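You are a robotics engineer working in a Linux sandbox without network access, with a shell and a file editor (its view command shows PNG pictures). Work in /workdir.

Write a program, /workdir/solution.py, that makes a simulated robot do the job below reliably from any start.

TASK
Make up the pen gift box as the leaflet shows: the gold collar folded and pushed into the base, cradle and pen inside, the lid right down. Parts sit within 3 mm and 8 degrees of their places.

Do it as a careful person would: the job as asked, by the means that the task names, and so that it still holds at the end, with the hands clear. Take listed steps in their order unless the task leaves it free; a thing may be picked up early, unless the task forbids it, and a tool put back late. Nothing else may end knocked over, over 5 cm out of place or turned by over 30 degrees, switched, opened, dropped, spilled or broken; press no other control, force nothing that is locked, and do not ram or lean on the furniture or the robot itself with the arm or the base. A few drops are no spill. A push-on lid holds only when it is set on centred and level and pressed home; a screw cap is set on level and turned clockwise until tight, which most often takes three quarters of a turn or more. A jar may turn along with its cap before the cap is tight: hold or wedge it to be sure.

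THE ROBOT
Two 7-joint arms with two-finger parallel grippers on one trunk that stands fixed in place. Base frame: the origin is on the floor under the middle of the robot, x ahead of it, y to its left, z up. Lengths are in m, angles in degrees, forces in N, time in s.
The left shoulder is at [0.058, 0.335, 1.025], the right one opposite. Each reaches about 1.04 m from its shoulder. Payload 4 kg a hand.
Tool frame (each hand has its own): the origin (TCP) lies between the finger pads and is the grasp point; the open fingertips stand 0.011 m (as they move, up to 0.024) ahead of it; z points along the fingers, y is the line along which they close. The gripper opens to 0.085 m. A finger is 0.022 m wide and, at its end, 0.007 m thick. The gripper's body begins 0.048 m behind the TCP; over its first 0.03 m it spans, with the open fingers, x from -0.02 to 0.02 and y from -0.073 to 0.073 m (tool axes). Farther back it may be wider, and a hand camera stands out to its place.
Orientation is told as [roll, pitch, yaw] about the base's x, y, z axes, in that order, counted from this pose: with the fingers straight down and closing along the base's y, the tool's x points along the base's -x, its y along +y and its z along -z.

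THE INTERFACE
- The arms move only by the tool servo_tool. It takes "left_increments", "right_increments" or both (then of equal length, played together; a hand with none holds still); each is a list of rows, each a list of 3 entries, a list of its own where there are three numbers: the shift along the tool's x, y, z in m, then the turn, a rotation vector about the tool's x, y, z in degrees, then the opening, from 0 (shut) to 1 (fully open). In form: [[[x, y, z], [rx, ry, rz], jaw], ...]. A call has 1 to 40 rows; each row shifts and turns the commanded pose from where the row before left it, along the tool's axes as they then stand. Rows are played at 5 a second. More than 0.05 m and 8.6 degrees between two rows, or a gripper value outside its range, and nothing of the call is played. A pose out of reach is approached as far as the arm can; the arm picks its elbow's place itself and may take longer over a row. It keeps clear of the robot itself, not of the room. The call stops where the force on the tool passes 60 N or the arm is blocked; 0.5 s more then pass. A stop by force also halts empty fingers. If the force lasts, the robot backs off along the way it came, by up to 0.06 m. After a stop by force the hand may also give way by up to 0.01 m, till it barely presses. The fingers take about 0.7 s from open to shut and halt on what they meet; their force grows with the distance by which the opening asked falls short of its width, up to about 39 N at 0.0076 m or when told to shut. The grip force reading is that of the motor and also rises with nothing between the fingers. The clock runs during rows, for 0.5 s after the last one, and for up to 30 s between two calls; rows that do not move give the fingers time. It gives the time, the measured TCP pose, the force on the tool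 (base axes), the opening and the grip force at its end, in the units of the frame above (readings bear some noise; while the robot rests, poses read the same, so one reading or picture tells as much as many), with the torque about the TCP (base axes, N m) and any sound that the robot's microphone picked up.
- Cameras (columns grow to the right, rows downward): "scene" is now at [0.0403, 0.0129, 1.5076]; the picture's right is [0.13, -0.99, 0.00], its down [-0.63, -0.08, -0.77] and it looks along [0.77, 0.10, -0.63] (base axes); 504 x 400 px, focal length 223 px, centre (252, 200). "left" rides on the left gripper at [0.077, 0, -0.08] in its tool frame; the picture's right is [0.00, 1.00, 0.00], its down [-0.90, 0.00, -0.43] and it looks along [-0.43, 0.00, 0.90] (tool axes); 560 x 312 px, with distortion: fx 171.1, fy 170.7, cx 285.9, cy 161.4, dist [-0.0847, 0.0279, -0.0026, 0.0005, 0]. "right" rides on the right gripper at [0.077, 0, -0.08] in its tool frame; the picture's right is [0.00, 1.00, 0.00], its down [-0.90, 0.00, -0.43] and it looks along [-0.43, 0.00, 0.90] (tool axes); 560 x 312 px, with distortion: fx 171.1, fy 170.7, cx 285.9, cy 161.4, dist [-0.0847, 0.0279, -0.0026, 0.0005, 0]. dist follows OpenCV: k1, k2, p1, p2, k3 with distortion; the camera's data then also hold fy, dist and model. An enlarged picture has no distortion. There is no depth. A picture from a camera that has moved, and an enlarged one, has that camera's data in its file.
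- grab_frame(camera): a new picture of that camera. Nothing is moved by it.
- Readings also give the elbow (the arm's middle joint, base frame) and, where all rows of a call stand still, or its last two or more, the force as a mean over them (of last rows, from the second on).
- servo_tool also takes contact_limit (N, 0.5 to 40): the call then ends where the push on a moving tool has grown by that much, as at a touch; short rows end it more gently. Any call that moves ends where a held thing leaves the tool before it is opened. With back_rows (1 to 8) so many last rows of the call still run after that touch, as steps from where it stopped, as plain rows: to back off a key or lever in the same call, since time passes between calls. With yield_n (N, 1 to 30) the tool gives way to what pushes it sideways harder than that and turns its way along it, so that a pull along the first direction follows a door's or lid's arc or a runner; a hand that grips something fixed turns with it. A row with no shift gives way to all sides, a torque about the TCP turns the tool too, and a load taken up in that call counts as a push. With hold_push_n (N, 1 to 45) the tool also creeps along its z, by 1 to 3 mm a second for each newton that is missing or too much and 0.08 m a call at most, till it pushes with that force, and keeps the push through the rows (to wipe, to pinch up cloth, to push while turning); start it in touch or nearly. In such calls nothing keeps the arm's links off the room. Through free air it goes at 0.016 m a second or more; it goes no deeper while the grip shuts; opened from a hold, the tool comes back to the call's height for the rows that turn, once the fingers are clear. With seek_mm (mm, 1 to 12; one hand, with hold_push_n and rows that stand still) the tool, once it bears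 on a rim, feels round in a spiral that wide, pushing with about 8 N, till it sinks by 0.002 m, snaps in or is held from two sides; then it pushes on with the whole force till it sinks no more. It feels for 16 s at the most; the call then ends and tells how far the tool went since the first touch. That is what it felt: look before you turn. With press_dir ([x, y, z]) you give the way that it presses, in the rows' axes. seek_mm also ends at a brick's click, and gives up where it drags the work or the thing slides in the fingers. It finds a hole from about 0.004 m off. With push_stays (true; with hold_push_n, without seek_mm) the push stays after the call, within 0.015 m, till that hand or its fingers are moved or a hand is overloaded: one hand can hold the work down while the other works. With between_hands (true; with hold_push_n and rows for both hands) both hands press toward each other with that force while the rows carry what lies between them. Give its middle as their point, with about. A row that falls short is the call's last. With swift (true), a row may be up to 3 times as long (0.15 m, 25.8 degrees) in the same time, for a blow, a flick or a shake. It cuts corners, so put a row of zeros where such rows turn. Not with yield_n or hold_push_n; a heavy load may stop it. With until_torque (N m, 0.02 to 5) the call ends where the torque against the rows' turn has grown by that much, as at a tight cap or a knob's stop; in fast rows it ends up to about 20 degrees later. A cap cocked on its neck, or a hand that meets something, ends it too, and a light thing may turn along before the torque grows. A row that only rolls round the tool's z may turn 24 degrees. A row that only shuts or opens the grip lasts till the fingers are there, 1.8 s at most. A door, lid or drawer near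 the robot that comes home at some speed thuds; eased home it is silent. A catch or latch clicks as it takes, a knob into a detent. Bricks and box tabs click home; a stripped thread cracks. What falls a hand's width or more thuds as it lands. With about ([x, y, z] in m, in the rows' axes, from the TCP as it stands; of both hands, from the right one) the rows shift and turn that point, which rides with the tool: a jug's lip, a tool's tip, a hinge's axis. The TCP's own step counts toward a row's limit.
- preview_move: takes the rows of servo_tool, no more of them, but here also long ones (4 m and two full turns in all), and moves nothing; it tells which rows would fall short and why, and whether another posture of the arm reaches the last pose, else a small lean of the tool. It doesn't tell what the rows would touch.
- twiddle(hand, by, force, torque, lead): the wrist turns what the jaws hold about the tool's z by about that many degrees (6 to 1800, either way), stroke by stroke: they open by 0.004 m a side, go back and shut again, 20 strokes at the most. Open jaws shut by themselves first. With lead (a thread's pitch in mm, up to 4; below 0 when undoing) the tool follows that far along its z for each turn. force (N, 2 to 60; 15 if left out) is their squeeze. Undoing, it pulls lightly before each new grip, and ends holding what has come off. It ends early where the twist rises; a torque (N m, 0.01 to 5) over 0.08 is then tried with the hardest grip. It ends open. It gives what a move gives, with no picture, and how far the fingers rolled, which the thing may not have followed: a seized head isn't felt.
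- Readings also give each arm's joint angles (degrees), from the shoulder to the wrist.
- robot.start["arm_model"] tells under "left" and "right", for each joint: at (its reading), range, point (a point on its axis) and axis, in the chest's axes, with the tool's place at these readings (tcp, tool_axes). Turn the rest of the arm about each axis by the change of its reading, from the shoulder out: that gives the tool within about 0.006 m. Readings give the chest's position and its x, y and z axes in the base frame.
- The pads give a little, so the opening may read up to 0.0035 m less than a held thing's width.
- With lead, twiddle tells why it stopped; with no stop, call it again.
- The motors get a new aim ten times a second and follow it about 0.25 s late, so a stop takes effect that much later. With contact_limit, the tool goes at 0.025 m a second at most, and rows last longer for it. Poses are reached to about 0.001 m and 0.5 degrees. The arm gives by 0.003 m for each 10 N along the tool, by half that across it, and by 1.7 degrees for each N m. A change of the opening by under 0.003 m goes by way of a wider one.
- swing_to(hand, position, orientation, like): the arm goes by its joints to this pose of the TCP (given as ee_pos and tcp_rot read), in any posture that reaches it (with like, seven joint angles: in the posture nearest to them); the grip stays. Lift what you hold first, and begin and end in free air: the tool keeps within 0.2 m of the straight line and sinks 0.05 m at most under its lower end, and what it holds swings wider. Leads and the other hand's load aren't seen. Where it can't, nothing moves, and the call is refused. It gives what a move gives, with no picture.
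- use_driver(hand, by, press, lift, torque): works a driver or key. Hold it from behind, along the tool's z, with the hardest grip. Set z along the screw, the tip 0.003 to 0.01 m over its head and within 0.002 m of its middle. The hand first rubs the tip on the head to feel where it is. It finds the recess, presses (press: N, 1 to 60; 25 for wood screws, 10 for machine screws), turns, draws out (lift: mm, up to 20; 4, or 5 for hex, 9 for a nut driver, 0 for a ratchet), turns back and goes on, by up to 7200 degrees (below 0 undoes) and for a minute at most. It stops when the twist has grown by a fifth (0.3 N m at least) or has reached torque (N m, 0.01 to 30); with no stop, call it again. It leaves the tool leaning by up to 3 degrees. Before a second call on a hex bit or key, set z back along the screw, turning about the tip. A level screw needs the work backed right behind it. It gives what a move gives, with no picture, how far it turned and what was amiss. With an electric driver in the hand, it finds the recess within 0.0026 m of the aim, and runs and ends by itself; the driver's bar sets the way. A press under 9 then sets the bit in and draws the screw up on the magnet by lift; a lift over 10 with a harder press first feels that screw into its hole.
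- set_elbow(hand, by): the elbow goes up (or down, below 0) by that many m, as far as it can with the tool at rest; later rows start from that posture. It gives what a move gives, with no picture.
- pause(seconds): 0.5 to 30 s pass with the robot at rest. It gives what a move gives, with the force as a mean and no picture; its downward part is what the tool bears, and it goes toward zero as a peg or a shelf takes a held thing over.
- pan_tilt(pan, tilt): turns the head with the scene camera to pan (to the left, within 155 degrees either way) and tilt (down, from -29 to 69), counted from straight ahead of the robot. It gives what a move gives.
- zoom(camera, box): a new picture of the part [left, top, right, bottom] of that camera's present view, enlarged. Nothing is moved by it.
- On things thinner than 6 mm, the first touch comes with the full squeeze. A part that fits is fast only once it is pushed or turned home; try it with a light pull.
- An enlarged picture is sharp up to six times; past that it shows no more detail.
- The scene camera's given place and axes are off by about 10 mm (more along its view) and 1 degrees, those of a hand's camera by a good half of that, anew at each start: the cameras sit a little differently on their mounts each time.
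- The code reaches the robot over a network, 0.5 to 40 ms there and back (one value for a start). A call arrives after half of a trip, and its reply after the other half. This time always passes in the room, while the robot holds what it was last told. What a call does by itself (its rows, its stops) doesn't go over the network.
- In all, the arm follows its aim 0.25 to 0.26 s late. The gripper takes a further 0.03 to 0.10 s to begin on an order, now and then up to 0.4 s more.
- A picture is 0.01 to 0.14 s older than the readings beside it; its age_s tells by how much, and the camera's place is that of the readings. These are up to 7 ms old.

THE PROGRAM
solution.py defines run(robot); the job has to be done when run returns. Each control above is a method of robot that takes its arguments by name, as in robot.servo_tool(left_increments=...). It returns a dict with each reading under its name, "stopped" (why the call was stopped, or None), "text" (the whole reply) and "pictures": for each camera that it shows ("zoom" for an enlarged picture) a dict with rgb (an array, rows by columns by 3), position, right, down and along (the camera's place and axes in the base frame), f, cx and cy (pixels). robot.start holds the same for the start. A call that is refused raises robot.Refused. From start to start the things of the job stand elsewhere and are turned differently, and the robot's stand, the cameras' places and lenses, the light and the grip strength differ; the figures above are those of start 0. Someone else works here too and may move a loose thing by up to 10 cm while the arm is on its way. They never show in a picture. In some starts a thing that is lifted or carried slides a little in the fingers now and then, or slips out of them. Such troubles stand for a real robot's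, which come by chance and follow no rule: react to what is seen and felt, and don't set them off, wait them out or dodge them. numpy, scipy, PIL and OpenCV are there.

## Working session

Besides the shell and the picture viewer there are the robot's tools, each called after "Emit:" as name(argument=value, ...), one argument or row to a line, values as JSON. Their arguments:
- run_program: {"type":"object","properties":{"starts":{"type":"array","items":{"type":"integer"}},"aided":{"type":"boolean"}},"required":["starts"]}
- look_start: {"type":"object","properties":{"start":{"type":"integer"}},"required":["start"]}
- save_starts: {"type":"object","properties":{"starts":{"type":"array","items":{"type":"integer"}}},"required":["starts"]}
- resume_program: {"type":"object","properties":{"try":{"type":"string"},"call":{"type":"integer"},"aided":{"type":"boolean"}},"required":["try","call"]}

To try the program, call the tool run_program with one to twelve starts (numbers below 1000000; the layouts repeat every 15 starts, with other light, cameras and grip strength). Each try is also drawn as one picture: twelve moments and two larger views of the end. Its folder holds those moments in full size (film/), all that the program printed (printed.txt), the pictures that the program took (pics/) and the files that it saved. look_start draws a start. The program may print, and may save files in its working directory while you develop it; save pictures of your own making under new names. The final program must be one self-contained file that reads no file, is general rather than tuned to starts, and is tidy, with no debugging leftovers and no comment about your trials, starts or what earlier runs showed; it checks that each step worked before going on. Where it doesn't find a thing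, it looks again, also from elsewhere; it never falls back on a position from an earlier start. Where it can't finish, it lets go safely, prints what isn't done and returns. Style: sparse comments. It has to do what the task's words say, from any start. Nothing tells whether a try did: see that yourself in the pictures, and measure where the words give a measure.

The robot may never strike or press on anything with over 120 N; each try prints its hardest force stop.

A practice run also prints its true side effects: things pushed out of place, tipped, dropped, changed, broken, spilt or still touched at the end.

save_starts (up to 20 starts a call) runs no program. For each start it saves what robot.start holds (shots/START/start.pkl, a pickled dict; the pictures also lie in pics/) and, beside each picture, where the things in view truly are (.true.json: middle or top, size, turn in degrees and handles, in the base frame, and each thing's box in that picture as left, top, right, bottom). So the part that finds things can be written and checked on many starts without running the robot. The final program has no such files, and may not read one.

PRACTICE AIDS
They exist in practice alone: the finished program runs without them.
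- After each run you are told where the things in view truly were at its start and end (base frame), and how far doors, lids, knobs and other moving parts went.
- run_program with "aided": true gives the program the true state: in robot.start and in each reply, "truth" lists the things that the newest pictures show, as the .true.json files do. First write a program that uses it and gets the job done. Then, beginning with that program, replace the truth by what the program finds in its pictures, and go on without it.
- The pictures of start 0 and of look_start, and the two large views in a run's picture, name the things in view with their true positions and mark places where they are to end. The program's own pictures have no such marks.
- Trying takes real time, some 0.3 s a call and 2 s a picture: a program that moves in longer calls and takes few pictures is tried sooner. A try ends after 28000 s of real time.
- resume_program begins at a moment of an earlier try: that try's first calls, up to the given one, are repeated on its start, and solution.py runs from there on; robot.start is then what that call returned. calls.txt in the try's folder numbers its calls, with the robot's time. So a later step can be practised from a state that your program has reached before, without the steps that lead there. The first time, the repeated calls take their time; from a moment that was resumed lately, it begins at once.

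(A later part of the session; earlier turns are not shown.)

```bash
cd /workdir; cat dev/src/30_shapes.py
```

```text
# Shapes are lists of convex parts (colour, corner points): x along the length, z up from the underside.
LENGTH, WIDTH, BASE_HEIGHT, LID_HEIGHT, BOARD = 0.172, 0.058, 0.024, 0.020, 0.0025
CARD, FLAP, HINGE_X, HINGE_Y, BLOCK_HEIGHT = 0.0015, 0.0332, 0.082, 0.025, 0.012
CRADLE_LENGTH, CRADLE_WIDTH, CRADLE_HEIGHT, RIDGE = 0.161, 0.047, 0.022, 0.018
PEN_LENGTH, PEN_WIDTH = 0.138, 0.012
FLOOR = 0.003
RIM = FLOOR + FLAP
SEATS = {'cradle': FLOOR + CARD, 'pen': 0.0205, 'lid': BASE_HEIGHT}
FLAP_WAYS = [Y, -Y, X, -X]


def block(x, y, z):
    """Corners of a block; each size is a range, or one length centred on zero."""
    return np.array(list(product(*[s if isinstance(s, tuple) else (-s / 2, s / 2) for s in (x, y, z)])))


def flap_frame(k, bend):
    """Middle of a flap's crease, and its axes: outward over the flap, along the crease, its inner face."""
    out = FLAP_WAYS[k]
    axes = frame(Z * cos(bend) - out * sin(bend), out * cos(bend) + Z * sin(bend))
    return out * (HINGE_Y if k < 2 else HINGE_X) + axes[:, 2] * CARD / 2, axes


def collar_shape(bends):
    parts = [('gold', block(2 * HINGE_X, 2 * HINGE_Y, (0, CARD)))]
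    for k, bend in enumerate(bends):
        half, cut = (HINGE_X if k < 2 else HINGE_Y) - 0.0012, 0.003
        corners = [(0, half), (FLAP - cut, half), (FLAP, half - cut)]
        points = np.array([[a, b * s, c * CARD / 2] for a, b in corners for s in (1, -1) for c in (1, -1)])
        crease, axes = flap_frame(k, bend)
        parts.append(('gold', crease + points @ axes.T))
    return parts


def base_shape(_):
    parts = [('green', block(LENGTH, WIDTH, (0, BOARD)))]
    for s in (1, -1):
        parts.append(('green', block(LENGTH, (s * (WIDTH / 2 - BOARD), s * WIDTH / 2), (0, BASE_HEIGHT))))
        parts.append(('green', block((s * (LENGTH / 2 - BOARD), s * LENGTH / 2), WIDTH, (0, BASE_HEIGHT))))
    return parts


def box_shape(form):
    """The base with the collar in it; the form holds the four bends and how far the collar stands proud."""
    return base_shape(()) + [(colour, points + Z * (FLOOR + form[4])) for colour, points in collar_shape(form[:4])]


def closed_shape(form):
    """The box with its lid on; the form holds how far the lid stands proud."""
    return [('lid', block(LENGTH, WIDTH, (0, BASE_HEIGHT + LID_HEIGHT + form[0])))]


def lid_shape(_):
    return [('lid', block(LENGTH, WIDTH, (0, LID_HEIGHT)))]


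def cradle_shape(_):
    ends = [('black', block((s * 0.071, s * 0.076), RIDGE, (0, CRADLE_HEIGHT))) for s in (1, -1)]
    return [('black', block(CRADLE_LENGTH, CRADLE_WIDTH, (0, 0.002))), ('black', block(0.152, RIDGE, (0, 0.019)))] + ends


def pen_shape(_):
    rings = [(PEN_LENGTH / 2, 0.003), (0.063, 0.0046), (0.055, 0.0053), (0.04, 0.0058)]
    return [('pen', np.array([[s * x, r * cos(a), PEN_WIDTH / 2 + r * sin(a)]
                              for x, r in rings for s in (1, -1) for a in range(0, 360, 30)]))]


def rest_shape(_):
    posts = [('wood', block((s * 0.032, s * 0.042), 0.028, (0, 0.01))) for s in (1, -1)]
    return [('wood', block(0.09, 0.04, (0, 0.004)))] + posts


def support_shape(_):
    return [('wood', block(0.14, 0.04, (0, BLOCK_HEIGHT)))]


def gripper_shape(gap):
    """The gripper in its tool frame, a little oversized."""
    inner, tip = gap / 2 - 0.001, fingertip(gap) + 0.0015
    parts = [block(0.07, 0.09, (-0.085, -0.068)), block(0.04, 0.05, (-0.07, -0.047))]
    for s in (1, -1):
        parts.append(block(0.025, (s * inner, s * (inner + 0.0095)), (tip - 0.042, tip)))
        parts.append(block(0.02, (s * inner, s * (inner + 0.016)), (tip - 0.044, tip - 0.006)))
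        parts.append(np.r_[block(0.032, (s * inner, s * (inner + 0.017)), (tip - 0.05, tip - 0.039)),
                           block(0.032, (s * inner, s * (inner + 0.033)), (tip - 0.056, tip - 0.046)),
                           block(0.042, (s * 0.008, s * (0.068 + gap / 12)), (-0.085, -0.075))])
    return parts


def finger_points(gap):
    """Points on the fingers, in the tool frame, that may meet things beside the one they grip."""
    profile = [(0.011, 0, 0), (0.011, 0.007, 0), (0.008, 0.014, 0.006), (0.008, 0.014, 0.022), (0.015, 0.017, 0.041), (0.015, 0.031, 0.048)]
    return np.array([[x * a, s * (gap / 2 + y), fingertip(gap) - back] for x, y, back in profile for a in (-1, 0, 1) for s in (1, -1)])


# grip: the width between the fingers; low: the fingertips' height over the underside; play: that of the form.
Kind = namedtuple('Kind', 'shape colours length width height grip low form play', defaults=(0, 0, (), ()))
KINDS = {
    'collar': Kind(collar_shape, ['gold'], 0.18, 0.11, CARD, 0.047, 0, [0] * 4, [3] * 4),
    'base': Kind(base_shape, ['green'], LENGTH, WIDTH, BASE_HEIGHT, WIDTH, 0.005),
    'box': Kind(box_shape, ['green', 'gold', 'black', 'red'], LENGTH, WIDTH, RIM, WIDTH, 0.005, [88.3] * 4 + [0], [0.7] * 4 + [0.0003]),
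    'closed': Kind(closed_shape, ['lid', 'gold'], LENGTH, WIDTH, BASE_HEIGHT + LID_HEIGHT, WIDTH, 0.005, [0], [0.004]),
    'lid': Kind(lid_shape, ['lid'], LENGTH, WIDTH, LID_HEIGHT, WIDTH, 0.004),
    'cradle': Kind(cradle_shape, ['black'], CRADLE_LENGTH, CRADLE_WIDTH, CRADLE_HEIGHT, RIDGE, 0.008),
    'pen': Kind(pen_shape, ['red'], PEN_LENGTH, PEN_WIDTH, PEN_WIDTH, PEN_WIDTH, -0.0005),
    'rest': Kind(rest_shape, ['wood'], 0.09, 0.04, 0.008),
    'support': Kind(support_shape, ['wood'], 0.14, 0.04, BLOCK_HEIGHT),
}


class Thing:
    """A kind of thing at a pose. form holds the shape's own figures, such as the collar's bends."""

    def __init__(self, name, p, R, form=None):
        self.name, self.kind, self.p, self.R = name, KINDS[name], np.array(p, float), R
        self.form = np.array(self.kind.form if form is None else form, float)

    @property
    def yaw(self):
        return bearing(self.R[:, 0])

    def at(self, local):
        return self.p + np.asarray(local, float) @ self.R.T

    def parts(self):
        return [(colour, self.at(points)) for colour, points in self.kind.shape(self.form)]

    def points(self):
        return np.vstack([points for _, points in self.parts()])

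    def placed(self, p, R):
        return Thing(self.name, p, R, self.form)

    def nudged(self, by):
        """Shifted and turned along its own axes, and with its form changed by any further figures."""
        by = np.r_[by, np.zeros(6 + len(self.form))]
        return Thing(self.name, self.at(by[:3]), self.R @ spin(by[3:6]), self.form + by[6:6 + len(self.form)])

    def flap(self, k, bend=None):
        crease, axes = flap_frame(k, self.form[k] if bend is None else bend)
        return self.at(crease), self.R @ axes

    def facing(self, way):
        """The same thing, described with its x axis toward the way."""
        if self.R[:, 0] @ way >= 0:
            return self
        form = np.r_[self.form[[1, 0, 3, 2]], self.form[4:]] if len(self.form) > 3 else self.form
        return Thing(self.name, self.p, self.R @ spin(180 * Z), form)

    def seen_from(self, p, R):
        return self.placed(R.T @ (self.p - p), R.T @ self.R)

    def carried_by(self, p, R):
        return self.placed(p + R @ self.p, R @ self.R)

    def squeezed(self, p, R):
        """The thing in the tool frame once the fingers at p, R have centred and squared it."""
        load, pads = self.seen_from(p, R), Z * (fingertip(self.kind.grip) - 0.008)
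        y = Y * np.sign(load.R[1, 1])
        x = unit(load.R[:, 0] * [1, 0, 1])
        axes = np.c_[x, y, np.cross(x, y)]
        return self.placed(pads - axes @ ((pads - load.p) @ load.R * [1, 0, 1]), axes)

    def hand_for(self, goal):
        """The tool pose that brings this thing, given in the tool frame, to the goal."""
        R = goal.R @ self.R.T
        return goal.p - R @ self.p, R

    def clearance(self, points):
        """How far the nearest of the points stays beside or over the thing."""
        local = (points - self.p) @ self.R
        solids = [corners for _, corners in self.kind.shape(self.form)]
        if self.name in ('base', 'box'):
            solids = [np.vstack(solids)]
        return min(np.c_[local - corners.max(0), (corners.min(0) - local)[:, :2]].max(1).min() for corners in solids)
```

```bash
cd /workdir; cat dev/src/40_vision.py
```

```text
TONES = {'lid': 'green', 'pen': 'gold'}
Solid = namedtuple('Solid', 'name tone planes')


def solids(name, parts):
    return [Solid(name, TONES.get(colour, colour), ConvexHull(points).equations) for colour, points in parts]


class Camera:
    """What has been learnt about a camera: the table's colour in it, and how it sits off its given place."""

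    def __init__(self, name):
        self.name, self.white, self.offset = name, None, np.zeros(6)


class View:
    """An undistorted picture, sorted into the colours of the parts, with the solids known to be about."""

    def __init__(self, camera, picture, about):
        self.camera, self.about = camera, about
        self.origin = np.array(picture['position'], float)
        self.axes = np.array([picture['right'], picture['down'], picture['along']], float).T
        self.f, self.centre = picture['f'], np.array([picture['cx'], picture['cy']]) - 0.5
        self.rgb = np.array(picture['rgb'], np.float32)
        self.size = np.array(self.rgb.shape[1::-1])
        if camera.white is None:
            bright = self.rgb.max(2)
            grey = (self.rgb.min(2) > 0.68 * bright) & (bright > 0.55 * np.percentile(bright, 90))
            camera.white = np.median(self.rgb[grey], 0)
        tone = np.log((cv2.GaussianBlur(self.rgb, (0, 0), 0.7) + 4) / (camera.white + 4))
        rg, gb, level = tone[..., 0] - tone[..., 1], tone[..., 1] - tone[..., 2], np.exp(tone.max(2))

        def over(value, limit, soft=0.08):
            return np.clip(0.5 + (value - limit) / soft, 0, 1).astype(np.float32)

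        self.maps = {
            'gold': over(gb, 0.40) * over(rg, 0.05) * over(-rg, -0.55),
            'wood': over(rg, 0.12) * over(-rg, -0.36) * over(gb, 0.15) * over(-gb, -0.42),
            'green': over(-rg, 0.15),
            'black': over(-level, -0.55) * over(rg - gb, 0.04, 0.06) * over(-rg, -0.2),
            'red': over(rg, 0.5),
            'table': over(-np.hypot(rg, gb), -0.1) * over(level, 0.52),
        }
        self.maps['pen'] = np.maximum(self.maps['red'], self.maps['gold'])
        self.maps['lid'] = cv2.morphologyEx(self.maps['green'], cv2.MORPH_CLOSE, np.ones((5, 5)))

    def pose(self, extra=0.0):
        offset = self.camera.offset + extra
        return self.origin + self.axes @ offset[:3], self.axes @ spin(offset[3:])

    def project(self, points, extra=0.0):
        origin, axes = self.pose(extra)
        local = (points - origin) @ axes
        return local[..., :2] / np.maximum(local[..., 2:], 0.01) * self.f + self.centre

    def rays(self, pixels, extra=0.0):
        origin, axes = self.pose(extra)
        return origin, np.c_[(pixels - self.centre) / self.f, np.ones(len(pixels))] @ axes.T

    def shows(self, pixels, margin=0.0):
        return np.all((pixels >= margin) & (pixels <= self.size - 1 - margin), axis=-1)

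    def sample(self, image, pixels):
        return cv2.remap(image, pixels.astype(np.float32), None, cv2.INTER_LINEAR, borderMode=cv2.BORDER_REPLICATE)

    def others(self, name):
        return [solid for solid in self.about if solid.name != name]

    def first_hit(self, among, pixels, extra=0.0):
        """Which of the solids shows at each pixel; -1 for none."""
        origin, rays = self.rays(pixels, extra)
        nearest, depth = np.full(len(rays), -1), np.full(len(rays), np.inf)
        for k, (_, _, planes) in enumerate(among):
            slope, height = rays @ planes[:, :3].T, planes[:, :3] @ origin + planes[:, 3]
            with np.errstate(divide='ignore', invalid='ignore'):
                t = -height / slope
            enter, leave = np.where(slope < 0, t, -np.inf).max(1), np.where(slope > 0, t, np.inf).min(1)
            hit = (enter < leave) & (enter > 0) & (enter < depth)
            nearest[hit], depth[hit] = k, enter[hit]
        return nearest

    def hidden(self, pixels):
        """Whether pixels lie outside the picture or on the robot."""
        robot = [solid for solid in self.about if solid.name == 'robot']
        return ~self.shows(pixels) | (self.first_hit(robot, pixels.reshape(-1, 2)) >= 0).reshape(pixels.shape[:-1])


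def outline(view, name, parts, extra):
    """Points on the visible colour borders: corner indices, share between them, outward normal, part."""
    first, rows = 0, []
    for k, (_, points) in enumerate(parts):
        pixels = np.clip(view.project(points, extra), -3000, 3000)
        a = cv2.convexHull(pixels.astype(np.float32), returnPoints=False).ravel()
        b = np.roll(a, -1)
        edge = pixels[b] - pixels[a]
        length = np.linalg.norm(edge, axis=1) + 1e-9
        along = np.arange(1.0, length.sum(), 3.5)
        i = np.searchsorted(np.cumsum(length), along)
        t = 1 - (np.cumsum(length)[i] - along) / length[i]
        normal = edge[i, ::-1] * [1, -1] / length[i, None]
        rows.append(np.c_[first + a[i], first + b[i], t, normal, np.full(len(i), k), pixels[a[i]] + t[:, None] * edge[i]])
        first += len(points)
    rows = np.vstack(rows)
    rows = rows[view.shows(rows[:, 6:], 4)]
    normal, part, pixels = rows[:, 3:5], rows[:, 5].astype(int), rows[:, 6:]
    everything = solids(name, parts) + view.others(name)
    tones = np.array([solid.tone for solid in everything] + ['table'])
    probes = np.vstack([pixels + off * normal for off in (-0.3, -2.0, 0.5, 2.5)])
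    hits = view.first_hit(everything, probes, extra).reshape(4, -1)
    inside, outside = tones[hits[1]], tones[hits[2:]]
    return rows[(hits[0] == part) & (inside == tones[part]) & ((outside != tones[part]) & (outside != 'robot')).all(0)]


def borders(view, colour, pixels, normal, reach):
    """How far along each normal the colour really ends (nan where it does not)."""
    steps = np.arange(-reach - 4, reach + 4.1, 0.5)
    lines = pixels[:, None] + steps[:, None] * normal[:, None]
    share = np.cumsum(view.sample(view.maps[colour], lines), 1)
    middle = np.arange(8, len(steps) - 8)
    drop = (share[:, middle - 1] - share[:, middle - 6] - share[:, middle + 5] + share[:, middle]) / 5
    drop[~view.shows(lines[:, middle], 2)] = 0
    best = np.argmax(drop - 0.25 * np.abs(steps[middle]) / reach, 1)
    each = np.arange(len(pixels))
    near = middle[best][:, None] + np.arange(-6, 7)
    rgb = view.sample(view.rgb, lines)[each[:, None], near]
    contrast = rgb[:, :3].mean(1) - rgb[:, -3:].mean(1)
    level = np.einsum('nsc,nc->ns', rgb, contrast)
    fall = np.maximum(level[:, :-2] - level[:, 2:], 0)
    fall = np.maximum(fall - 0.4 * fall.max(1, keepdims=True), 0) + 1e-9
    where = (fall * steps[near][:, 1:-1]).sum(1) / fall.sum(1)
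    return np.where((drop[each, best] > 0.55) & (np.linalg.norm(contrast, axis=1) > 12), where, np.nan)


def fit(views, thing, play, reach=0.012, cameras=(), fixed=()):
    """Fits a thing's outline to views, within its play (m, degrees), along with the offsets of some cameras.

    The result carries match, the share of its outline that was found. Fixed parts only help with the cameras.
    """
    n = len(play)
    mount = {True: [0.012] * 3 + [1.2] * 3, False: [0.007] * 3 + [0.8] * 3}
    play = np.maximum(np.concatenate([play] + [mount[camera.name == 'scene'] for camera in cameras]), 1e-9)
    theta = np.zeros(len(play))

    def extra(view, theta):
        return theta[n:].reshape(-1, 6)[cameras.index(view.camera)] if view.camera in cameras else 0.0

    def shape(theta):
        return thing.nudged(theta[:n]).parts() + list(fixed)

    def corners(theta):
        points = np.vstack([points for _, points in shape(theta)])
        return [view.project(points, extra(view, theta)) for view in views]

    def across(marks, pixels):
        return np.concatenate([np.einsum('nc,nc->n', uv[m[:, 0].astype(int)] * (1 - m[:, 2:3]) + uv[m[:, 1].astype(int)] * m[:, 2:3], m[:, 3:5])
                               for m, uv in zip(marks, pixels)])

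    for share in (1.0, 0.7, 0.4, 0.15, 0.0, 0.0):
        parts, marks, gaps, spans = shape(theta), [], [], []
        for view in views:
            span = int(np.clip(share * reach * view.f / np.linalg.norm(thing.p - view.origin), 3, 60))
            m = outline(view, thing.name, parts, extra(view, theta))
            gap = np.full(len(m), np.nan)
            for colour in {colour for colour, _ in parts}:
                own = np.array([parts[int(k)][0] == colour for k in m[:, 5]], bool)
                if own.any():
                    gap[own] = borders(view, colour, m[own, 6:], m[own, 3:5], span)
            marks.append(m)
            gaps.append(gap)
            spans.append(np.full(len(m), span))
        gap, span = np.concatenate(gaps), np.concatenate(spans)
        seen, counts = np.isfinite(gap), [len(m) for m in marks]
        trust = np.repeat([0.25 if len(views) == 1 or view.camera.name != 'scene' else 0.08 for view in views], counts)
        start = across(marks, corners(theta))
        goal = start + np.nan_to_num(gap)
        J = np.array([(across(marks, corners(theta + 1e-3 * step)) - start) / 1e-3 for step in np.diag(play)]).T
        change = np.zeros(len(play))
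        for scale in (0.8, 0.5, 0.3, 0.2, 0.2):
            miss = goal - start - J @ change
            weight = trust * seen / (1 + (miss / (scale * span)) ** 2) ** 2
            H = J.T @ (weight[:, None] * J) + np.eye(len(play))
            change += np.linalg.solve(H, J.T @ (weight * miss) - theta / play - change)
        theta += change * play
    result = thing.nudged(theta[:n])
    slack = [(0.0014 if view.camera.name == 'scene' else 0.0007) * view.f / np.linalg.norm(thing.p - view.origin) for view in views]
    hits = seen & (np.abs(goal - across(marks, corners(theta))) < np.repeat(np.maximum(slack, 1.3), counts))
    result.matches = [part.sum() / max(len(part), 15) for part in np.split(hits, np.cumsum(counts)[:-1])]
    result.match = hits.sum() / max(len(hits), 30)
    result.offsets = [camera.offset + more for camera, more in zip(cameras, theta[n:].reshape(-1, 6))]
    result.dbg = (marks, gaps, hits)  #DBG
    return result


def level_grid(middle, half, cell):
    x, y = (np.arange(-h, h, cell) for h in half)
    return np.stack(np.broadcast_arrays(middle[0] + x[:, None], middle[1] + y, middle[2]), -1)


def sightings(view, colours, length, width, grid, allowed=True, count=3):
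    """The places and yaws on a level grid where a rectangle of these colours stands out best."""
    cell = grid[0, 1, 1] - grid[0, 0, 1]
    image = np.clip(sum(view.maps[colour] for colour in colours), 0, 1)
    pixels = view.project(grid)
    plan = np.where(~view.hidden(pixels) & allowed, view.sample(image, pixels), 0.25).astype(np.float32)
    reach = int((np.hypot(length, width) / 2 + 0.025) / cell)
    offsets = np.moveaxis(np.mgrid[-reach:reach + 1, -reach:reach + 1], 0, -1) * cell
    yaws, scores = np.arange(0, 180, 6), []
    for yaw in yaws:
        beyond = (np.abs(offsets @ spin(yaw * Z)[:2, :2]) - [length / 2, width / 2]).max(-1)
        inside, ring = beyond < 0, (beyond > 0.003) & (beyond < 0.018)
        kernel = inside / inside.sum() - 0.8 * ring / ring.sum()
        scores.append(cv2.filter2D(plan, -1, kernel.astype(np.float32), borderType=cv2.BORDER_REPLICATE))
    scores = np.array(scores)
    best, found = scores.max(0), []
    while len(found) < count and best.max() > 0.3:
        i, j = np.unravel_index(best.argmax(), best.shape)
        yaw = yaws[scores[:, i, j].argmax()]
        found.append((grid[i, j].copy(), yaw))
        best[(np.abs((grid - grid[i, j]) @ spin(yaw * Z))[..., :2] < [length * 0.7, width / 2 + 0.012]).all(-1)] = 0
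    return found


def lettered(view, thing):
    """Whether the top of a green thing bears the lid's gold print; None where it is hidden."""
    pixels = view.project(thing.at(level_grid([0, 0, thing.kind.height], (0.06, 0.012), 0.002))).reshape(-1, 2)
    seen = view.shows(pixels) & (view.first_hit(solids(thing.name, thing.parts()) + view.others(thing.name), pixels) < len(thing.parts()))
    return bool(view.sample(view.maps['green'], pixels[None, seen]).mean() < 0.94) if seen.mean() > 0.5 else None
```

```bash
cd /workdir; cat dev/src/50_bench.py
```

```text
class Bench:
    """Looking at the table, and picking things up and putting them down on it."""
    MIDDLE, HALF, CELL = np.array([0.72, 0.0]), (0.3, 0.6), 0.003

    def __init__(self, robot):
        self.rig = Rig(robot)
        self.arms = self.rig.arms
        self.cameras = {name: Camera(name) for name in ('scene', 'left', 'right')}
        self.lenses = dict(robot.start['pictures'])
        self.table = 0.74
        self.things, self.held = {}, {}
        self.overview = self.top = None

    def picture(self, name, points=None, margin=0.025):
        """A view from a camera, enlarged to the points."""
        lens = self.lenses[name]
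        self.rig.rest()
        size = np.array(lens['rgb'].shape[1::-1])
        middle, half = size / 2, size / 2
        if points is not None:
            if name == 'scene':
                origin, axes = np.array(lens['position']), np.array([lens['right'], lens['down'], lens['along']]).T
            else:
                arm = getattr(self.rig, name)
                origin, axes = arm.pos + arm.axes @ CAMERA_AT, arm.axes @ CAMERA_AXES
            local = (points - origin) @ axes
            depth = np.maximum(local[:, 2:], 0.02)
            pixels, pad = local[:, :2] / depth * lens['f'] + [lens['cx'], lens['cy']], margin * lens['f'] / depth
            low, high = np.maximum((pixels - pad).min(0), 0), np.minimum((pixels + pad).max(0), size)
            half = half * np.clip(((high - low) / size).max(), 1 / 6, 1)
            middle = np.clip((low + high) / 2, half, size - half)
        reply = self.rig.call('zoom', camera=name, box=[int(round(v)) for v in (*(middle - half), *(middle + half))])
        hands = [part for arm in self.arms for part in Thing(gripper_shape, arm.pos, arm.axes, [arm.width]).parts()]
        return View(self.cameras[name], reply['pictures']['zoom'], hands)

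    def park(self, arm):
        spot = np.array([0.45, 0.5 * arm.side, self.table + 0.26])
        if np.linalg.norm(arm.p - spot) > 0.02:
            if arm.p[2] < self.table + 0.1:
                arm.move(arm.within_reach(np.r_[arm.p[:2], self.table + 0.12], arm.R))
            arm.travel(spot, downward(0))
            arm.unwind([-20, 18, 0, 93, 0, 69, 25])

    def look_from(self, arm, target, R, distance):
        """Brings the hand's camera to face the target over the fingers."""
        arm.travel(target - R @ (distance * np.array([-sin(14), 0, cos(14)]) + CAMERA_AT), R)

    def grid(self, z):
        return level_grid([*self.MIDDLE, z], self.HALF, self.CELL)

    def survey(self):
        """Parks the hands and maps the table top with the scene camera."""
        for arm in self.arms:
            self.park(arm)
        if self.overview is None:
            self.rig.call('pan_tilt', pan=0, tilt=49)
            self.lenses['scene'] = self.rig.call('grab_frame', camera='scene')['pictures']['scene']
        self.overview = self.picture('scene', np.array([[x, y, self.table] for x in (0.52, 1.0) for y in (-0.5, 0.5)]))
        self.map_top()

    def map_top(self):
        pixels = self.overview.project(self.grid(self.table))
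        bare = (self.overview.sample(self.overview.maps['table'], pixels) > 0.5) & self.overview.shows(pixels)
        self.bare = cv2.morphologyEx(bare.astype(np.uint8), cv2.MORPH_CLOSE, np.ones((2, 2)))
        outlines, _ = cv2.findContours(self.bare, cv2.RETR_EXTERNAL, cv2.CHAIN_APPROX_SIMPLE)
        self.top = cv2.fillConvexPoly(np.zeros_like(self.bare), cv2.convexHull(max(outlines, key=cv2.contourArea)), 1)

    def on_top(self, points):
        cells = np.rint((points[..., :2] - self.MIDDLE + self.HALF) / self.CELL).astype(int)
        cells = np.clip(cells, 0, np.array(self.top.shape) - 1)
        return self.top[cells[..., 0], cells[..., 1]] > 0

    def refine(self, name, views, guess, reach=0.012):
        """Fits a thing that lies on the table near the guess."""
        play = {'pen': [0.01, 0.01, 0.003, 0, 3, 8], 'collar': [0.01, 0.01, 0.006, 0.5, 0.5, 8] + [2] * 4,
                'box': [0.01, 0.01, 0.0004, 0, 0, 8] + [1] * 4}.get(name, [0.01, 0.01, 0.0004, 0, 0, 8])
        found = fit(views, guess, play, reach)
        if name in ('base', 'lid'):
            plain = cover(views[-1], found, 'green', (0.06, 0.012), KINDS[name].height)
            if (plain > 0.94 and name == 'lid') or (plain < 0.94 and name == 'base'):
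                found.match = 0.0
        DBG.fit(name, views, found)  #DBG
        return found

    def lying(self, name, p, yaw):
        form = {'collar': np.zeros(4), 'box': UPRIGHT}.get(name, ())
        return Thing(KINDS[name].shape, [*p[:2], self.table + BLOCK_HEIGHT * (name == 'collar')], spin(yaw * Z), form)

    def detect(self, name, view, near=None):
        """The best match for a thing in a view, or None."""
        kind = KINDS[name]
        z = self.lying(name, [0, 0], 0).p[2] + kind.height / 2
        grid = self.grid(z) if near is None else level_grid([*near[:2], z], (0.22, 0.22), self.CELL)
        spots = sightings(view, kind.colours, kind.length, kind.width, grid, self.on_top(grid))
        found = [self.refine(name, [view], self.lying(name, p, yaw)) for p, yaw in spots]
        best = max(found, key=lambda thing: thing.match, default=None)
        return best if best and best.match > (0.3 if name == 'rest' else 0.52) else None

    def find(self, name):
        """Finds a thing in the overview, else with the hands' cameras from several places."""
        thing = self.detect(name, self.overview)
        for arm, x, y in product(self.arms, (0.62, 0.82), (0.3, 0.05)):
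            if thing is None and not arm.holding:
                target = np.array([x, y * arm.side, self.table])
                self.look_from(arm, target, downward(bearing(target - arm.shoulder), 25), 0.3)
                thing = self.detect(name, self.picture(arm.name), target)
                self.park(arm)
        if thing is None:
            raise Setback(f'the {name} is nowhere to be seen')
        self.things[name] = thing
        return thing

    def note(self, *names):
        """Notes where other things lie, to keep the fingers clear of them."""
        for name in names:
            self.things.pop(name, None)
            thing = self.detect(name, self.overview)
            if thing:
                self.things[name] = thing

    def sight(self, name, arm, earlier=()):
        """Measures a thing with a hand's camera, searching around where it was if it has moved."""
        guess = self.things[name]
        view = self.picture(arm.name, guess.points())
        view.in_the_way += self.load_parts()
        thing = self.refine(name, [*earlier, view], guess)
        if min(thing.matches) < 0.7 or thing.match < 0.7:
            view = self.picture(arm.name)
            view.in_the_way += self.load_parts()
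            thing = self.detect(name, view, guess.p)
            if thing is None:
                raise Setback(f'the {name} is not where it was')
        self.things[name] = thing
        return thing, view

    def load_parts(self):
        return [(None, points) for arm, (_, load) in self.held.items() for _, points in load.carried_by(arm.pos, arm.axes).parts()]

    def calibrate(self):
        """Works out how the cameras sit, and the table's height, from views of the flat collar."""
        for camera in self.cameras.values():
            camera.offset = np.zeros(6)
        self.survey()
        kind = KINDS['collar']
        spots = sightings(self.overview, kind.colours, kind.length, kind.width, self.grid(self.table + BLOCK_HEIGHT), self.top > 0, 1)
        collar = self.lying('collar', *spots[0]) if spots else self.find('collar')
        from_scene, views, places = collar.p, [], []
        for arm in self.arms:
            for swing, tilt, distance in [(0, 10, 0.28), (70, 30, 0.21), (0, 20, 0.2), (-70, 30, 0.21), (-20, 5, 0.2)]:
                self.look_from(arm, collar.p, downward(bearing(collar.p - arm.shoulder) + swing * arm.side, tilt), distance)
                views.append(self.picture(arm.name, collar.points(), 0.03 if swing or tilt > 10 else 0.08))
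                spots = sightings(views[-1], kind.colours, kind.length, kind.width, level_grid(collar.p, (0.2, 0.2), 0.004), count=1)
                if not spots:
                    raise Setback('the collar is not in view')
                places.append(spots[0][0])
                collar = self.lying('collar', np.median(places, 0), spots[0][1] if len(places) == 1 else collar.yaw)
            self.park(arm)
        hands = [self.cameras[arm.name] for arm in self.arms]
        collar = fit(views, collar, [0.02, 0.02, 0.02, 0, 0, 8, 0, 0, 0, 0], 0.028, hands)
        DBG.fit('collar', views[:1], collar)  #DBG
        if min(collar.matches) < 0.8:
            raise Setback('the views of the collar do not agree')
        for camera, offset in zip(hands, collar.offsets):
            camera.offset = offset
        scene = self.cameras['scene']
        scene.offset[:3] = self.overview.axes.T @ (collar.p - from_scene)
        scene.offset = fit([self.overview], collar, np.zeros(10), 0.015, [scene]).offsets[0]
        self.table = collar.p[2] - BLOCK_HEIGHT
        self.things['support'] = Thing(support_shape, collar.p - Z * BLOCK_HEIGHT, collar.R)
        DBG.say('table', self.table, *[c.offset * ([1e3] * 3 + [1] * 3) for c in hands])  #DBG

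    def crowding(self, p, R, gap, *ignored):
        """How much the open fingers at this pose crowd other things."""
        tips = p + np.array([[x, s * (gap / 2 + y), fingertip(gap)] for x in (-0.013, 0, 0.013) for y in (0, 0.007, 0.014) for s in (1, -1)]) @ R.T
        return sum(np.clip(0.004 - thing.gaps(tips), 0, 0.012).sum() for name, thing in self.things.items() if name not in ignored)

    def grip_pose(self, name, thing, azimuth, tilt, shift):
        kind = KINDS[name]
        R = thing.R @ downward(azimuth, tilt)
        tip = thing.at([shift, 0, kind.low + 0.011 * sin(tilt)]) + (R[:, 2] - thing.R[:, 2] * (R[:, 2] @ thing.R[:, 2])) * 0.006
        p = tip - R[:, 2] * fingertip(kind.grip)
        lowest = tip[2] - 0.011 * abs(R[2, 0])
        return p + Z * max(0.0, self.table + 0.0005 - lowest), R

    def plan_grip(self, name, thing, arms, goal=None):
        """The easiest grip across the thing from which the arm also reaches the goal, or None."""
        kind, options = KINDS[name], []
        tilts, skews = ((10, 20, 30) if name == 'pen' else (15, 25, 35, 42)), (0, 12, -12, 23, -23)
        for arm, flip, tilt, skew, shift in product(arms, (0, 180), tilts, skews, (0, 0.012, -0.012, 0.026, -0.026)):
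            p, R = self.grip_pose(name, thing, flip + skew, tilt, shift)
            spare = min(arm.spare_reach(p, R), arm.spare_reach(p + Z * 0.05, R))
            swing = abs(wrap(bearing(R[:, 0]) - bearing(p - arm.shoulder)))
            if spare < 0 or swing > 120:
                continue
            load = Thing(thing.shape, thing.p, thing.R @ spin(skew * Z), thing.form).seen_from(p, R)
            if goal is not None:
                end, axes = load.hand_for(self.turned_for(arm, load, goal))
                if min(arm.spare_reach(end, axes), arm.spare_reach(end + Z * 0.06, axes)) < 0:
                    continue
            cost = tilt / 25 + abs(skew) / 12 + abs(shift) * 40 + swing / 200 + max(0, 0.015 - spare) * 50
            options.append((cost, arm, p, R, skew, load))
        best = None
        for cost, arm, p, R, skew, load in sorted(options, key=lambda option: option[0]):
            if best and cost > best[0]:
                break
            gap = min(OPEN, kind.grip / cos(skew) + 0.024 * abs(sin(skew)) / cos(skew) + 0.014)
            cost += 400 * self.crowding(p, R, gap, name)
            if not best or cost < best[0]:
                best = cost, arm, p, R, gap, load
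        return best and best[1:]

    @staticmethod
    def turned_for(arm, load, goal):
        """The goal the way round in which the hand leans to its own side."""
        return goal.facing(unit(goal.p - arm.shoulder - Y * arm.side * 0.3) * np.sign(load.R[0, 0]))

    def grasp(self, arm, p, R, grip, guard=4):
        """Goes straight down to the pose, or until the fingers touch, and shuts them on the width."""
        if arm.touch(p, guard, step=0.005):
            if arm.p[2] - p[2] > 0.006:
                raise Setback('something is under the fingers')
            arm.move(arm.p + Z * 0.001)
        arm.move(gap=max(0.0, grip - 0.0065), rows=4)
        arm.move(rows=2)
        DBG.say('grasp', arm.name, 'width', arm.width, 'force', arm.read('gripper_force'), arm.force, (arm.pos - p) * 1e3)  #DBG
        if not grip - 0.004 < arm.width < grip + 0.003:
            raise Setback('the fingers missed')
        arm.holding = True

    def pick(self, name, goal=None):
        """Picks a thing up with a hand that can take it to the goal, and gives that hand."""
        thing, arms, views = self.things[name], self.arms, []
        for _ in range(7):
            plan = self.plan_grip(name, thing, arms, goal) or self.plan_grip(name, thing, self.arms, goal)
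            if plan is None:
                raise Setback(f'the {name} is out of reach')
            arm, p, R, gap, load = plan
            if [arm] != arms:
                self.park(self.rig.other(arm))
                arms, views = [arm], []
            if len(views) == 2:
                break
            if arm.p[2] < p[2] + 0.05 and not views:
                arm.move(arm.within_reach(arm.p + Z * 0.05, arm.R))
            aside = R[:, 1] * np.sign(R[:, 1] @ (arm.shoulder - p)) * 0.05
            arm.travel(p + (Z * 0.045 if views else Z * 0.095 + aside), R, gap)
            before = thing
            thing, view = self.sight(name, arm, views)
            moved = np.linalg.norm(thing.p - before.p) > (0.004 if views else 0.025)
            views = [] if moved else views + [view]
        else:
            raise Setback(f'the {name} does not lie still')
        arm.travel(p + Z * (KINDS[name].height + 0.006), R, gap)
        arm.settle(0.001)
        self.grasp(arm, p, R, KINDS[name].grip)
        lift = arm.pos - p
        load.p -= R.T @ (lift - R[:, 1] * (lift @ R[:, 1]))
        self.held[arm] = name, load
        del self.things[name]
        arm.move(arm.p + Z * 0.055, step=0.02)
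        return arm

    def check_load(self, arm, view=None):
        """Measures how the thing sits in the fingers."""
        name, load = self.held[arm]
        if abs(arm.width - KINDS[name].grip) > 0.0045:
            raise Setback(f'the {name} has slipped out')
        guess = load.carried_by(arm.pos, arm.axes)
        view = view or self.picture(arm.name, guess.points(), 0.015)
        play = [0.008, 0.0006, 0.004, 0 if name == 'pen' else 0.8, 6, 0.8]
        seen = fit([view], guess, play, 0.008)
        if seen.match < 0.8:
            tries = [fit([view], guess.nudged(np.array([x, 0, 0, 0, pitch, 0])), play, 0.014)
                     for x, pitch in product((0, -0.015, 0.015), (0, -15, 15))]
            seen = max(tries + [seen], key=lambda thing: thing.match)
        DBG.fit(name + ' held', [view], seen)  #DBG
        if seen.match < 0.5:
            raise Setback(f'the {name} does not sit in the fingers')
        self.held[arm] = name, seen.seen_from(arm.pos, arm.axes)
        return self.held[arm][1]

    def let_go(self, arm, widen=0.008):
        arm.holding = False
        self.held.pop(arm, None)
        arm.move(gap=min(OPEN, arm.width + widen), rows=3)
        arm.move(rows=1)
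        arm.move(arm.within_reach(arm.p + Z * 0.06, arm.R), step=0.015)

    def put_down(self, arm, spot):
        name, load = self.held[arm]
        goal = self.turned_for(arm, load, spot)
        p, R = load.hand_for(goal)
        arm.travel(p + Z * 0.055, R)
        p, R = self.check_load(arm).hand_for(goal)
        arm.move(p + Z * 0.012, R, step=0.02)
        arm.touch(p - Z * 0.004, 3)
        self.let_go(arm)
        self.things[name] = Thing(load.shape, goal.p, goal.R, load.form)

    def free_spot(self, name, spare_reach):
        """The roomiest place for a thing near the middle of the table, within the reach asked for."""
        bare = self.bare.copy()
        if name in self.things:
            own = np.zeros(self.overview.rgb.shape[:2], np.uint8)
            cv2.fillConvexPoly(own, cv2.convexHull(self.overview.project(self.things[name].points()).astype(np.int32)), 1)
            bare |= self.overview.sample(cv2.dilate(own, np.ones((7, 7))), self.overview.project(self.grid(self.table)))
        inner = cv2.erode(self.top, np.ones((13, 13)))
        room = cv2.distanceTransform(bare & inner, cv2.DIST_L2, 3) * self.CELL
        rim = np.array([[x, y, 0] for x in np.linspace(-1, 1, 9) * LENGTH / 2 for y in (-WIDTH / 2, 0, WIDTH / 2)]
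                       + [[x, y, 0] for x in (-0.012, 0.012) for y in (-0.04, 0.04)])
        options = []
        for x, y, yaw in product(np.arange(0.52, 0.8, 0.009), np.arange(-0.24, 0.25, 0.015), (90, 75, 105, 60, 120)):
            cells = np.rint(((rim @ spin(yaw * Z).T)[:, :2] + [x, y] - self.MIDDLE + self.HALF) / self.CELL).astype(int)
            clear = room[cells[:, 0], cells[:, 1]].min()
            if clear > 0:
                options.append((min(clear, 0.022) - 0.03 * np.hypot(x - 0.6, y) - abs(yaw - 90) * 5e-5, x, y, yaw))
        best = None
        for score, x, y, yaw in sorted(options, reverse=True):
            if best and score < best[0]:
                break
            spot = self.lying(name, [x, y], yaw)
            needed, wished = spare_reach(spot)
            score += 0.3 * np.clip(wished, -0.025, 0)
            if needed > 0 and (not best or score > best[0]):
                best = score, spot
        if not best:
            raise Setback(f'there is no room for the {name}')
        DBG.say('spot', name, best[1].p, best[1].yaw, 'score', best[0])  #DBG
        return best[1]
```

```bash
cd /workdir; cat dev/src/60_job.py
```

```text
class Job(Bench):
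    """The steps of the leaflet."""
    CREASED, CARRY_BEND, PINCH = 40, 60, 0.034

    def placing_reach(self, box):
        """The reach that the worse hand has to spare when it sets something into the box."""
        lean = box.facing(Y).yaw
        return min(arm.spare_reach(box.p + Z * 0.11, downward(lean + 90 + 90 * arm.side, 25)) for arm in self.arms)

    def collar_reach(self, base):
        tray = Thing(collar_shape, base.p + Z * 0.07, base.facing(Y).R, np.full(4, self.CARRY_BEND))
        spare = [arm.spare_reach(*self.tab_pose(tray, k)) for arm, k in zip(self.arms, (2, 3))]
        return min(*spare, max(arm.spare_reach(base.p + Z * 0.06, downward(tray.yaw - 90, 12)) for arm in self.arms))

    def shift(self, name, spare_reach):
        spot = self.free_spot(name, spare_reach)
        arm = self.pick(name, spot)
        self.put_down(arm, spot)
        arm.travel(arm.p + Z * 0.03, arm.R, OPEN)
        self.sight(name, arm)
        self.park(arm)

    def tab_pose(self, collar, k, bend=None, out=PINCH):
        """The tool pose that pinches an end tab over its top edge."""
        crease, axes = collar.flap(k, bend)
        return crease + axes[:, 0] * out, frame(-axes[:, 0], axes[:, 1] * np.sign(axes[0, 1]))

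    def wall_pose(self, collar, k, bend, back=0.088):
        """The tool pose that pinches a long wall from its end."""
        crease, axes = collar.flap(k, bend)
        away = np.sign(collar.flap(k, 0)[1][0, 0])
        return crease + axes[:, 0] * 0.021 - collar.R[:, 0] * back, frame(collar.R[:, 0], axes[:, 0] * away)

    def plan_edge_grip(self, collar, arms):
        options = []
        for arm, way, tilt in product(arms, (1, -1), (0, 14)):
            turned = collar.facing(collar.R[:, 0] * way)
            crease, axes = turned.flap(2)
            R = downward(turned.yaw + 180, tilt)
            edge = crease + axes[:, 0] * 0.021
            p = edge - R[:, 2] * (fingertip(0.047) - 0.009)
            p[2] = max(p[2], self.table + fingertip(0.047) * cos(tilt) + 0.011 * sin(tilt))
            swing = wrap(bearing(R[:, 0]) - bearing(p - arm.shoulder))
            spare = arm.spare_reach(p + Z * 0.05, R)
            if turned.form[2] < 20 and spare > 0 and abs(swing) < 130:
                cost = tilt / 14 + abs(swing) / 90 + max(0, 0.03 - spare) * 30 + 400 * self.crowding(p, R, 0.064, 'collar', 'support')
                options.append((cost, arm, p, R, turned))
        if not options:
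            raise Setback('no tab of the collar is within reach')
        return min(options, key=lambda option: option[0])[1:]

    def take_blank(self):
        """Grips a flat end tab across its edges and lifts the collar."""
        collar, arms, looks = self.things['collar'], self.arms, 0
        for _ in range(6):
            arm, p, R, collar = self.plan_edge_grip(collar, arms if looks else self.arms)
            if looks == 2:
                break
            self.park(self.rig.other(arm))
            arm.travel(p + Z * (0.05 if looks else 0.11), R, 0.064)
            before = self.things['collar'] = collar
            collar, _ = self.sight('collar', arm)
            arms, looks = [arm], looks + 1 if np.linalg.norm(collar.p - before.p) < 0.006 else 0
        else:
            raise Setback('the collar does not lie still')
        arm.travel(p + Z * 0.022, R)
        arm.settle(0.001)
        self.grasp(arm, p, R, KINDS['collar'].grip)
        self.held[arm] = 'collar', collar.seen_from(arm.pos, arm.axes)
        del self.things['collar']
        arm.move(arm.p + Z * 0.05, step=0.012)
        return arm

    def see_collar(self, guess, arms, play=(0.004, 0.003, 0.004, 3, 5, 2, 8, 8, 5, 5)):
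        """Measures the collar while it is in the hands."""
        views = [self.picture(arm.name, guess.points(), 0.015) for arm in arms]
        collar = fit(views, guess, play, 0.012)
        if collar.match < 0.75:
            tries = [fit(views, guess.nudged(np.array([0, 0, -0.0016 * pitch, 0, -pitch, 0, 0, 0, 0, 0])), play, 0.02) for pitch in (-10, 0, 10, 20)]
            collar = max(tries + [collar], key=lambda thing: thing.match)
        DBG.fit('collar held', views, collar)  #DBG
        if collar.match < 0.5:
            raise Setback('the collar does not sit in the fingers')
        return collar

    def present(self, holder, station):
        """Holds the collar's floor at the station."""
        for _ in range(3):
            if abs(holder.width - KINDS['collar'].grip) > 0.005:
                raise Setback('the collar has slipped out')
            collar = self.see_collar(self.held[holder][1].carried_by(holder.pos, holder.axes), [holder])
            load = collar.seen_from(holder.pos, holder.axes)
            self.held[holder] = 'collar', load
            if np.linalg.norm(collar.at(-X * HINGE_X) - station.at(-X * HINGE_X)) < 0.0025 and np.linalg.norm(collar.p - station.p) < 0.002:
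                break
            holder.sync()
            holder.move(*load.hand_for(station), rows=3)
            holder.move(rows=1)
        return collar

    def pinch(self, arm, p, R):
        arm.move(p, R, step=0.015)
        arm.move(gap=0.0, rows=5)
        arm.move(rows=2)
        DBG.say('pinch', arm.name, arm.width, arm.force, self.rig.other(arm).force)  #DBG

    def crease_wall(self, holder, worker, station, k):
        collar = self.present(holder, station)
        start = collar.form[k]
        worker.move(*self.wall_pose(collar, k, start, 0.135), 0.032)
        worker.settle(0.001)
        self.pinch(worker, *self.wall_pose(collar, k, start))
        bends = [*np.linspace(start, 112, 19)[1:], *np.linspace(112, 60, 8)[1:]]
        self.rig.play({worker: [(*self.wall_pose(collar, k, bend), 0.0) for bend in bends]})
        worker.move(gap=0.017, rows=3)
        worker.move(worker.p - collar.R[:, 0] * 0.06)
        self.held[holder][1].form[k] = 55

    def crease_tabs(self, holder, worker, station):
        """Takes a tab in each hand and bends both; gives the tray as it then hangs."""
        collar = self.present(holder, station)
        worker.move(*self.tab_pose(collar, 3, out=0.078), 0.036)
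        worker.settle(0.001)
        self.pinch(worker, *self.tab_pose(collar, 3))
        worker.holding, holder.holding = True, False
        del self.held[holder]
        holder.move(gap=0.068, rows=3)
        holder.move(holder.p + Z * 0.04)
        sagged = collar.nudged(np.array([0, 0, -0.005, 0, 3.5, 0, 0, 0, -3.5, 3.5]))
        seen = self.see_collar(sagged, [holder])
        holder.move(holder.p + collar.R[:, 0] * 0.05)
        holder.travel(*self.tab_pose(seen, 2, out=0.09), 0.036)
        holder.raise_elbow(self.table + 0.4)
        holder.settle(0.001)
        self.pinch(holder, *self.tab_pose(seen, 2))
        holder.holding = True
        holder.move(*self.tab_pose(collar, 2, seen.form[2]), rows=3)
        turns = [(seen.form[2], collar.form[3]), (55, 115), (115, 55), (self.CARRY_BEND, self.CARRY_BEND)]
        bends = np.vstack([np.linspace(a, b, int(np.abs(np.subtract(a, b)).max() / 5) + 2)[1:] for a, b in zip(turns, turns[1:])])
        self.rig.play({arm: [(*self.tab_pose(collar, k, bend), 0.0) for bend in bends[:, k - 2]] for arm, k in ((holder, 2), (worker, 3))})
        DBG.say('swept', holder.force, worker.force)  #DBG
        return Thing(collar_shape, collar.p, collar.R, [*collar.form[:2], self.CARRY_BEND, self.CARRY_BEND])

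    def carry_tray(self, tray, p, R, step=0.02):
        """Moves both hands together so that the tray comes to p, R."""
        turn = turn_of(R @ tray.R.T)
        n = int(max(np.linalg.norm(p - tray.p) / step, np.linalg.norm(turn) / 4)) + 1
        shares = [*np.arange(1, n + 1) / n, 1.0]
        self.rig.play({arm: [(tray.p + (p - tray.p) * t + spin(turn * t) @ (arm.p - tray.p), spin(turn * t) @ arm.R, arm.gap) for t in shares]
                       for arm in self.arms})
        return Thing(collar_shape, p, R, tray.form)

    def fold_collar(self):
        """Creases all four walls in the air and sets the tray on the base's rim."""
        holder = self.take_blank()
        worker = self.rig.other(holder)
        load = self.held[holder][1]
        station = Thing(collar_shape, [0.6, 0, self.table + 0.144], spin(90 * holder.side * Z), load.form)
        holder.travel(*load.hand_for(station))
        p, R = self.wall_pose(station, 0, 0, 0.17)
        worker.travel(p + Z * 0.04, R, 0.032)
        for k in sorted((0, 1), key=lambda k: station.flap(k, 0)[0][0]):
            for _ in range(3):
                if self.held[holder][1].form[k] < self.CREASED:
                    self.crease_wall(holder, worker, station, k)
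                    self.present(holder, station)
        tray = self.crease_tabs(holder, worker, station)
        for _ in range(4):
            base = self.things['base'].facing(tray.R[:, 0])
            tray = self.carry_tray(tray, base.p + Z * 0.085, base.R)
            tray = self.see_collar(tray, self.arms, (0.003, 0.003, 0.003, 2, 2, 2, 6, 6, 3, 3))
            self.held[holder] = 'collar', tray.seen_from(holder.pos, holder.axes)
            seen = self.sight('base', holder)[0].facing(tray.R[:, 0])
            if np.linalg.norm(seen.p - base.p) < 0.01:
                break
        tray = self.carry_tray(tray, seen.p + Z * (BASE_HEIGHT + 0.01), seen.R)
        tray = self.carry_tray(tray, seen.p + Z * BASE_HEIGHT, seen.R, 0.004)
        del self.held[holder]
        for arm in self.arms:
            arm.holding = False
        self.rig.play({arm: arm.line(gap=0.017, rows=4) for arm in self.arms})
        self.rig.play({arm: arm.line(arm.p - arm.R[:, 2] * 0.05, rows=4) for arm in self.arms})
        self.things['collar'] = tray

    def press_collar(self):
        base, tray = self.things['base'].facing(Y), self.things['collar']
        options = [(arm, downward(base.yaw - 90, tilt)) for tilt in (0, 6, 12) for arm in sorted(self.arms, key=lambda arm: -arm.side * base.p[1])]
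        arm, R = next((o for o in options if o[0].spare_reach(base.p + Z * 0.06, o[1]) > 0), options[-2])
        self.park(self.rig.other(arm))
        gap = 0.076
        bottom = base.p + Z * (FLOOR + CARD + 0.011 * abs(R[2, 0])) - R[:, 2] * fingertip(gap)
        arm.travel(bottom + Z * 0.1, R, gap)
        tray = self.see_collar(tray, [arm], (0.004, 0.004, 0.002, 4, 2, 3, 6, 6, 6, 6))
        if np.linalg.norm((tray.p - base.p)[:2]) > 0.007:
            raise Setback('the collar is not over the base')
        arm.move(bottom + Z * 0.026, step=0.02)
        arm.settle(0.001)
        arm.touch(bottom - Z * 0.016, 20, step=0.002)
        short = arm.pos[2] - bottom[2]
        DBG.say('pressed', short, arm.force, arm.width, (arm.pos-bottom)*1e3, turn_of(arm.axes @ R.T), DBG.where('base'))  #DBG
        arm.move(arm.p + Z * 0.012, step=0.006)
        DBG.say('lifted', arm.force, arm.width, (arm.pos-bottom)*1e3, DBG.where('base'))  #DBG
        arm.move(arm.within_reach(bottom + Z * 0.1, R), step=0.02)
        if short > 0.0045:
            raise Setback('the collar did not go down')
        self.things['box'] = Thing(box_shape, base.p, base.R, UPRIGHT)
        self.sight('box', arm)
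        del self.things['base'], self.things['collar']

    def collar_step(self):
        self.survey()
        self.find('collar')
        base = self.find('base')
        self.note('lid', 'cradle', 'pen', 'rest')
        if self.collar_reach(base) < 0.005 or abs(wrap(base.yaw - 90, 180)) > 32:
            self.shift('base', lambda spot: (self.collar_reach(spot) - 0.005, self.placing_reach(spot) - 0.015))
        self.fold_collar()
        self.press_collar()

    def fetch(self, name):
        """Brings the box within reach of both hands and picks up the next part for it."""
        self.survey()
        self.things = {'support': self.things['support']}
        box = self.find('box')
        self.note('rest', *[other for other in ('cradle', 'pen', 'lid') if other != name and other not in self.packed])
        self.find(name)
        if self.placing_reach(box) < 0.005:
            self.shift('box', lambda spot: (self.placing_reach(spot) - 0.01, self.placing_reach(spot) - 0.03))
        box = self.things['box']
        return self.pick(name, Thing(KINDS[name].shape, box.p + Z * 0.025, box.R))

    def mouth(self, box, name, height):
        """The place of a part under the middle of the collar's top edges."""
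        edges = [crease + axes[:, 0] * FLAP for crease, axes in (flap_frame(k, bend) for k, bend in enumerate(box.form))]
        return Thing(KINDS[name].shape, box.at([(edges[2][0] + edges[3][0]) / 2, (edges[0][1] + edges[1][1]) / 2, height]), box.R)

    def line_up(self, arm, height):
        """Looks at the box from both sides of the load, and gives the load's goal in it."""
        name, load = self.held[arm]
        views = []
        for _ in range(6):
            box = self.things['box']
            p, R = load.hand_for(self.turned_for(arm, load, self.mouth(box, name, RIM + 0.025)))
            side = np.sign(R[:, 1] @ (arm.p - p)) * (-1 if views else 1)
            arm.travel(p + R[:, 1] * side * (KINDS[name].width / 2 + 0.042), R)
            if not views:
                load = self.check_load(arm)
            seen, view = self.sight('box', arm, views)
            views = views + [view] if np.linalg.norm(seen.p - box.p) < (0.003 if views else 0.02) else []
            if len(views) == 2:
                return self.turned_for(arm, load, self.mouth(seen, name, height))
        raise Setback('the box does not stand still')

    def hover(self, arm, goal, height):
        """Holds the load just over the goal, and gives the tool pose at the goal."""
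        lift = Z * (self.table + height - goal.p[2])
        p, R = self.held[arm][1].hand_for(goal)
        arm.travel(p + lift + Z * 0.012, R)
        for _ in range(3):
            before = p, R
            p, R = self.check_load(arm).hand_for(goal)
            if np.linalg.norm(p - before[0]) < 0.0015 and np.linalg.norm(turn_of(R @ before[1].T)) < 1.2:
                break
            arm.move(p + lift + Z * 0.012, R, rows=2)
        arm.move(p + lift, R, rows=2)
        arm.settle(0.0005, 4)
        return p, R

    def cradle_step(self):
        arm = self.fetch('cradle')
        for _ in range(4):
            goal = self.line_up(arm, FLOOR + CARD)
            p, R = self.hover(arm, goal, RIM + 0.004)
            arm.touch(p - Z * 0.004, 5)
            DBG.say('cradle down', (arm.pos - p) * 1e3, arm.force)  #DBG
            if arm.pos[2] - p[2] < 0.002:
                break
            arm.move(p + Z * (RIM + 0.02), step=0.015)
        else:
            raise Setback('the cradle does not go in')
        self.let_go(arm, 0.0033)

    def pen_step(self):
        arm = self.fetch('pen')
        goal = self.line_up(arm, PEN_SEAT)
        p, R = self.hover(arm, goal, RIM + 0.003)
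        arm.move(p + Z * 0.009, rows=3)
        arm.settle(0.0006)
        arm.touch(p, 2.5, step=0.002)
        DBG.say('pen down', (arm.pos - p) * 1e3, arm.force)  #DBG
        self.let_go(arm, 0.005)

    def lid_step(self):
        arm = self.fetch('lid')
        for _ in range(4):
            goal = self.line_up(arm, BASE_HEIGHT)
            p, R = self.hover(arm, goal, RIM + 0.003)
            for _ in range(4):
                arm.touch(p - Z * 0.003, 3, step=0.002)
                DBG.say('lid touch', (arm.pos - p) * 1e3, arm.force, arm.read('torque'))  #DBG
                if arm.pos[2] - p[2] < 0.006 or np.linalg.norm((arm.pos - p)[:2]) < 0.0007:
                    break
                arm.move(p + Z * (RIM - BASE_HEIGHT + 0.003), R, rows=2)
                arm.settle(0.0004)
            arm.touch(arm.p - Z * (arm.pos[2] - p[2] + 0.012), 18, step=0.002)
            DBG.say('lid push', (arm.pos - p) * 1e3, arm.force, arm.read('torque'))  #DBG
            if arm.pos[2] - p[2] < 0.004:
                break
            arm.move(p + Z * 0.04, step=0.01)
        else:
            raise Setback('the lid does not go on')
        self.let_go(arm)

    def recover(self):
        for arm in self.arms:
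            arm.sync()
            if arm.holding:
                arm.touch(arm.p - Z * 0.2, 3, step=0.005)
            if arm.p[2] < self.table + 0.2:
                self.let_go(arm)

    def work(self):
        self.packed = []
        steps = [('cameras', self.calibrate), ('collar', self.collar_step), ('cradle', self.cradle_step), ('pen', self.pen_step), ('lid', self.lid_step)]
        for name, step in steps:
            for _ in range(1):
                try:
                    DBG.step(name)  #DBG
                    step()
                    self.packed.append(name)
                    DBG.say('DONE', name, DBG.where('base', 'collar', 'cradle', 'pen', 'lid'))  #DBG
                    break
                except Setback as why:
                    print(f'{name}: {why}')
                    DBG.trace()  #DBG
                    self.recover()
            else:
                print('Not done:', name)
                break
        for arm in self.arms:
            self.park(arm)


def run(robot):
    DBG.begin(robot)  #DBG
    Job(robot).work()
    DBG.end()  #DBG
```

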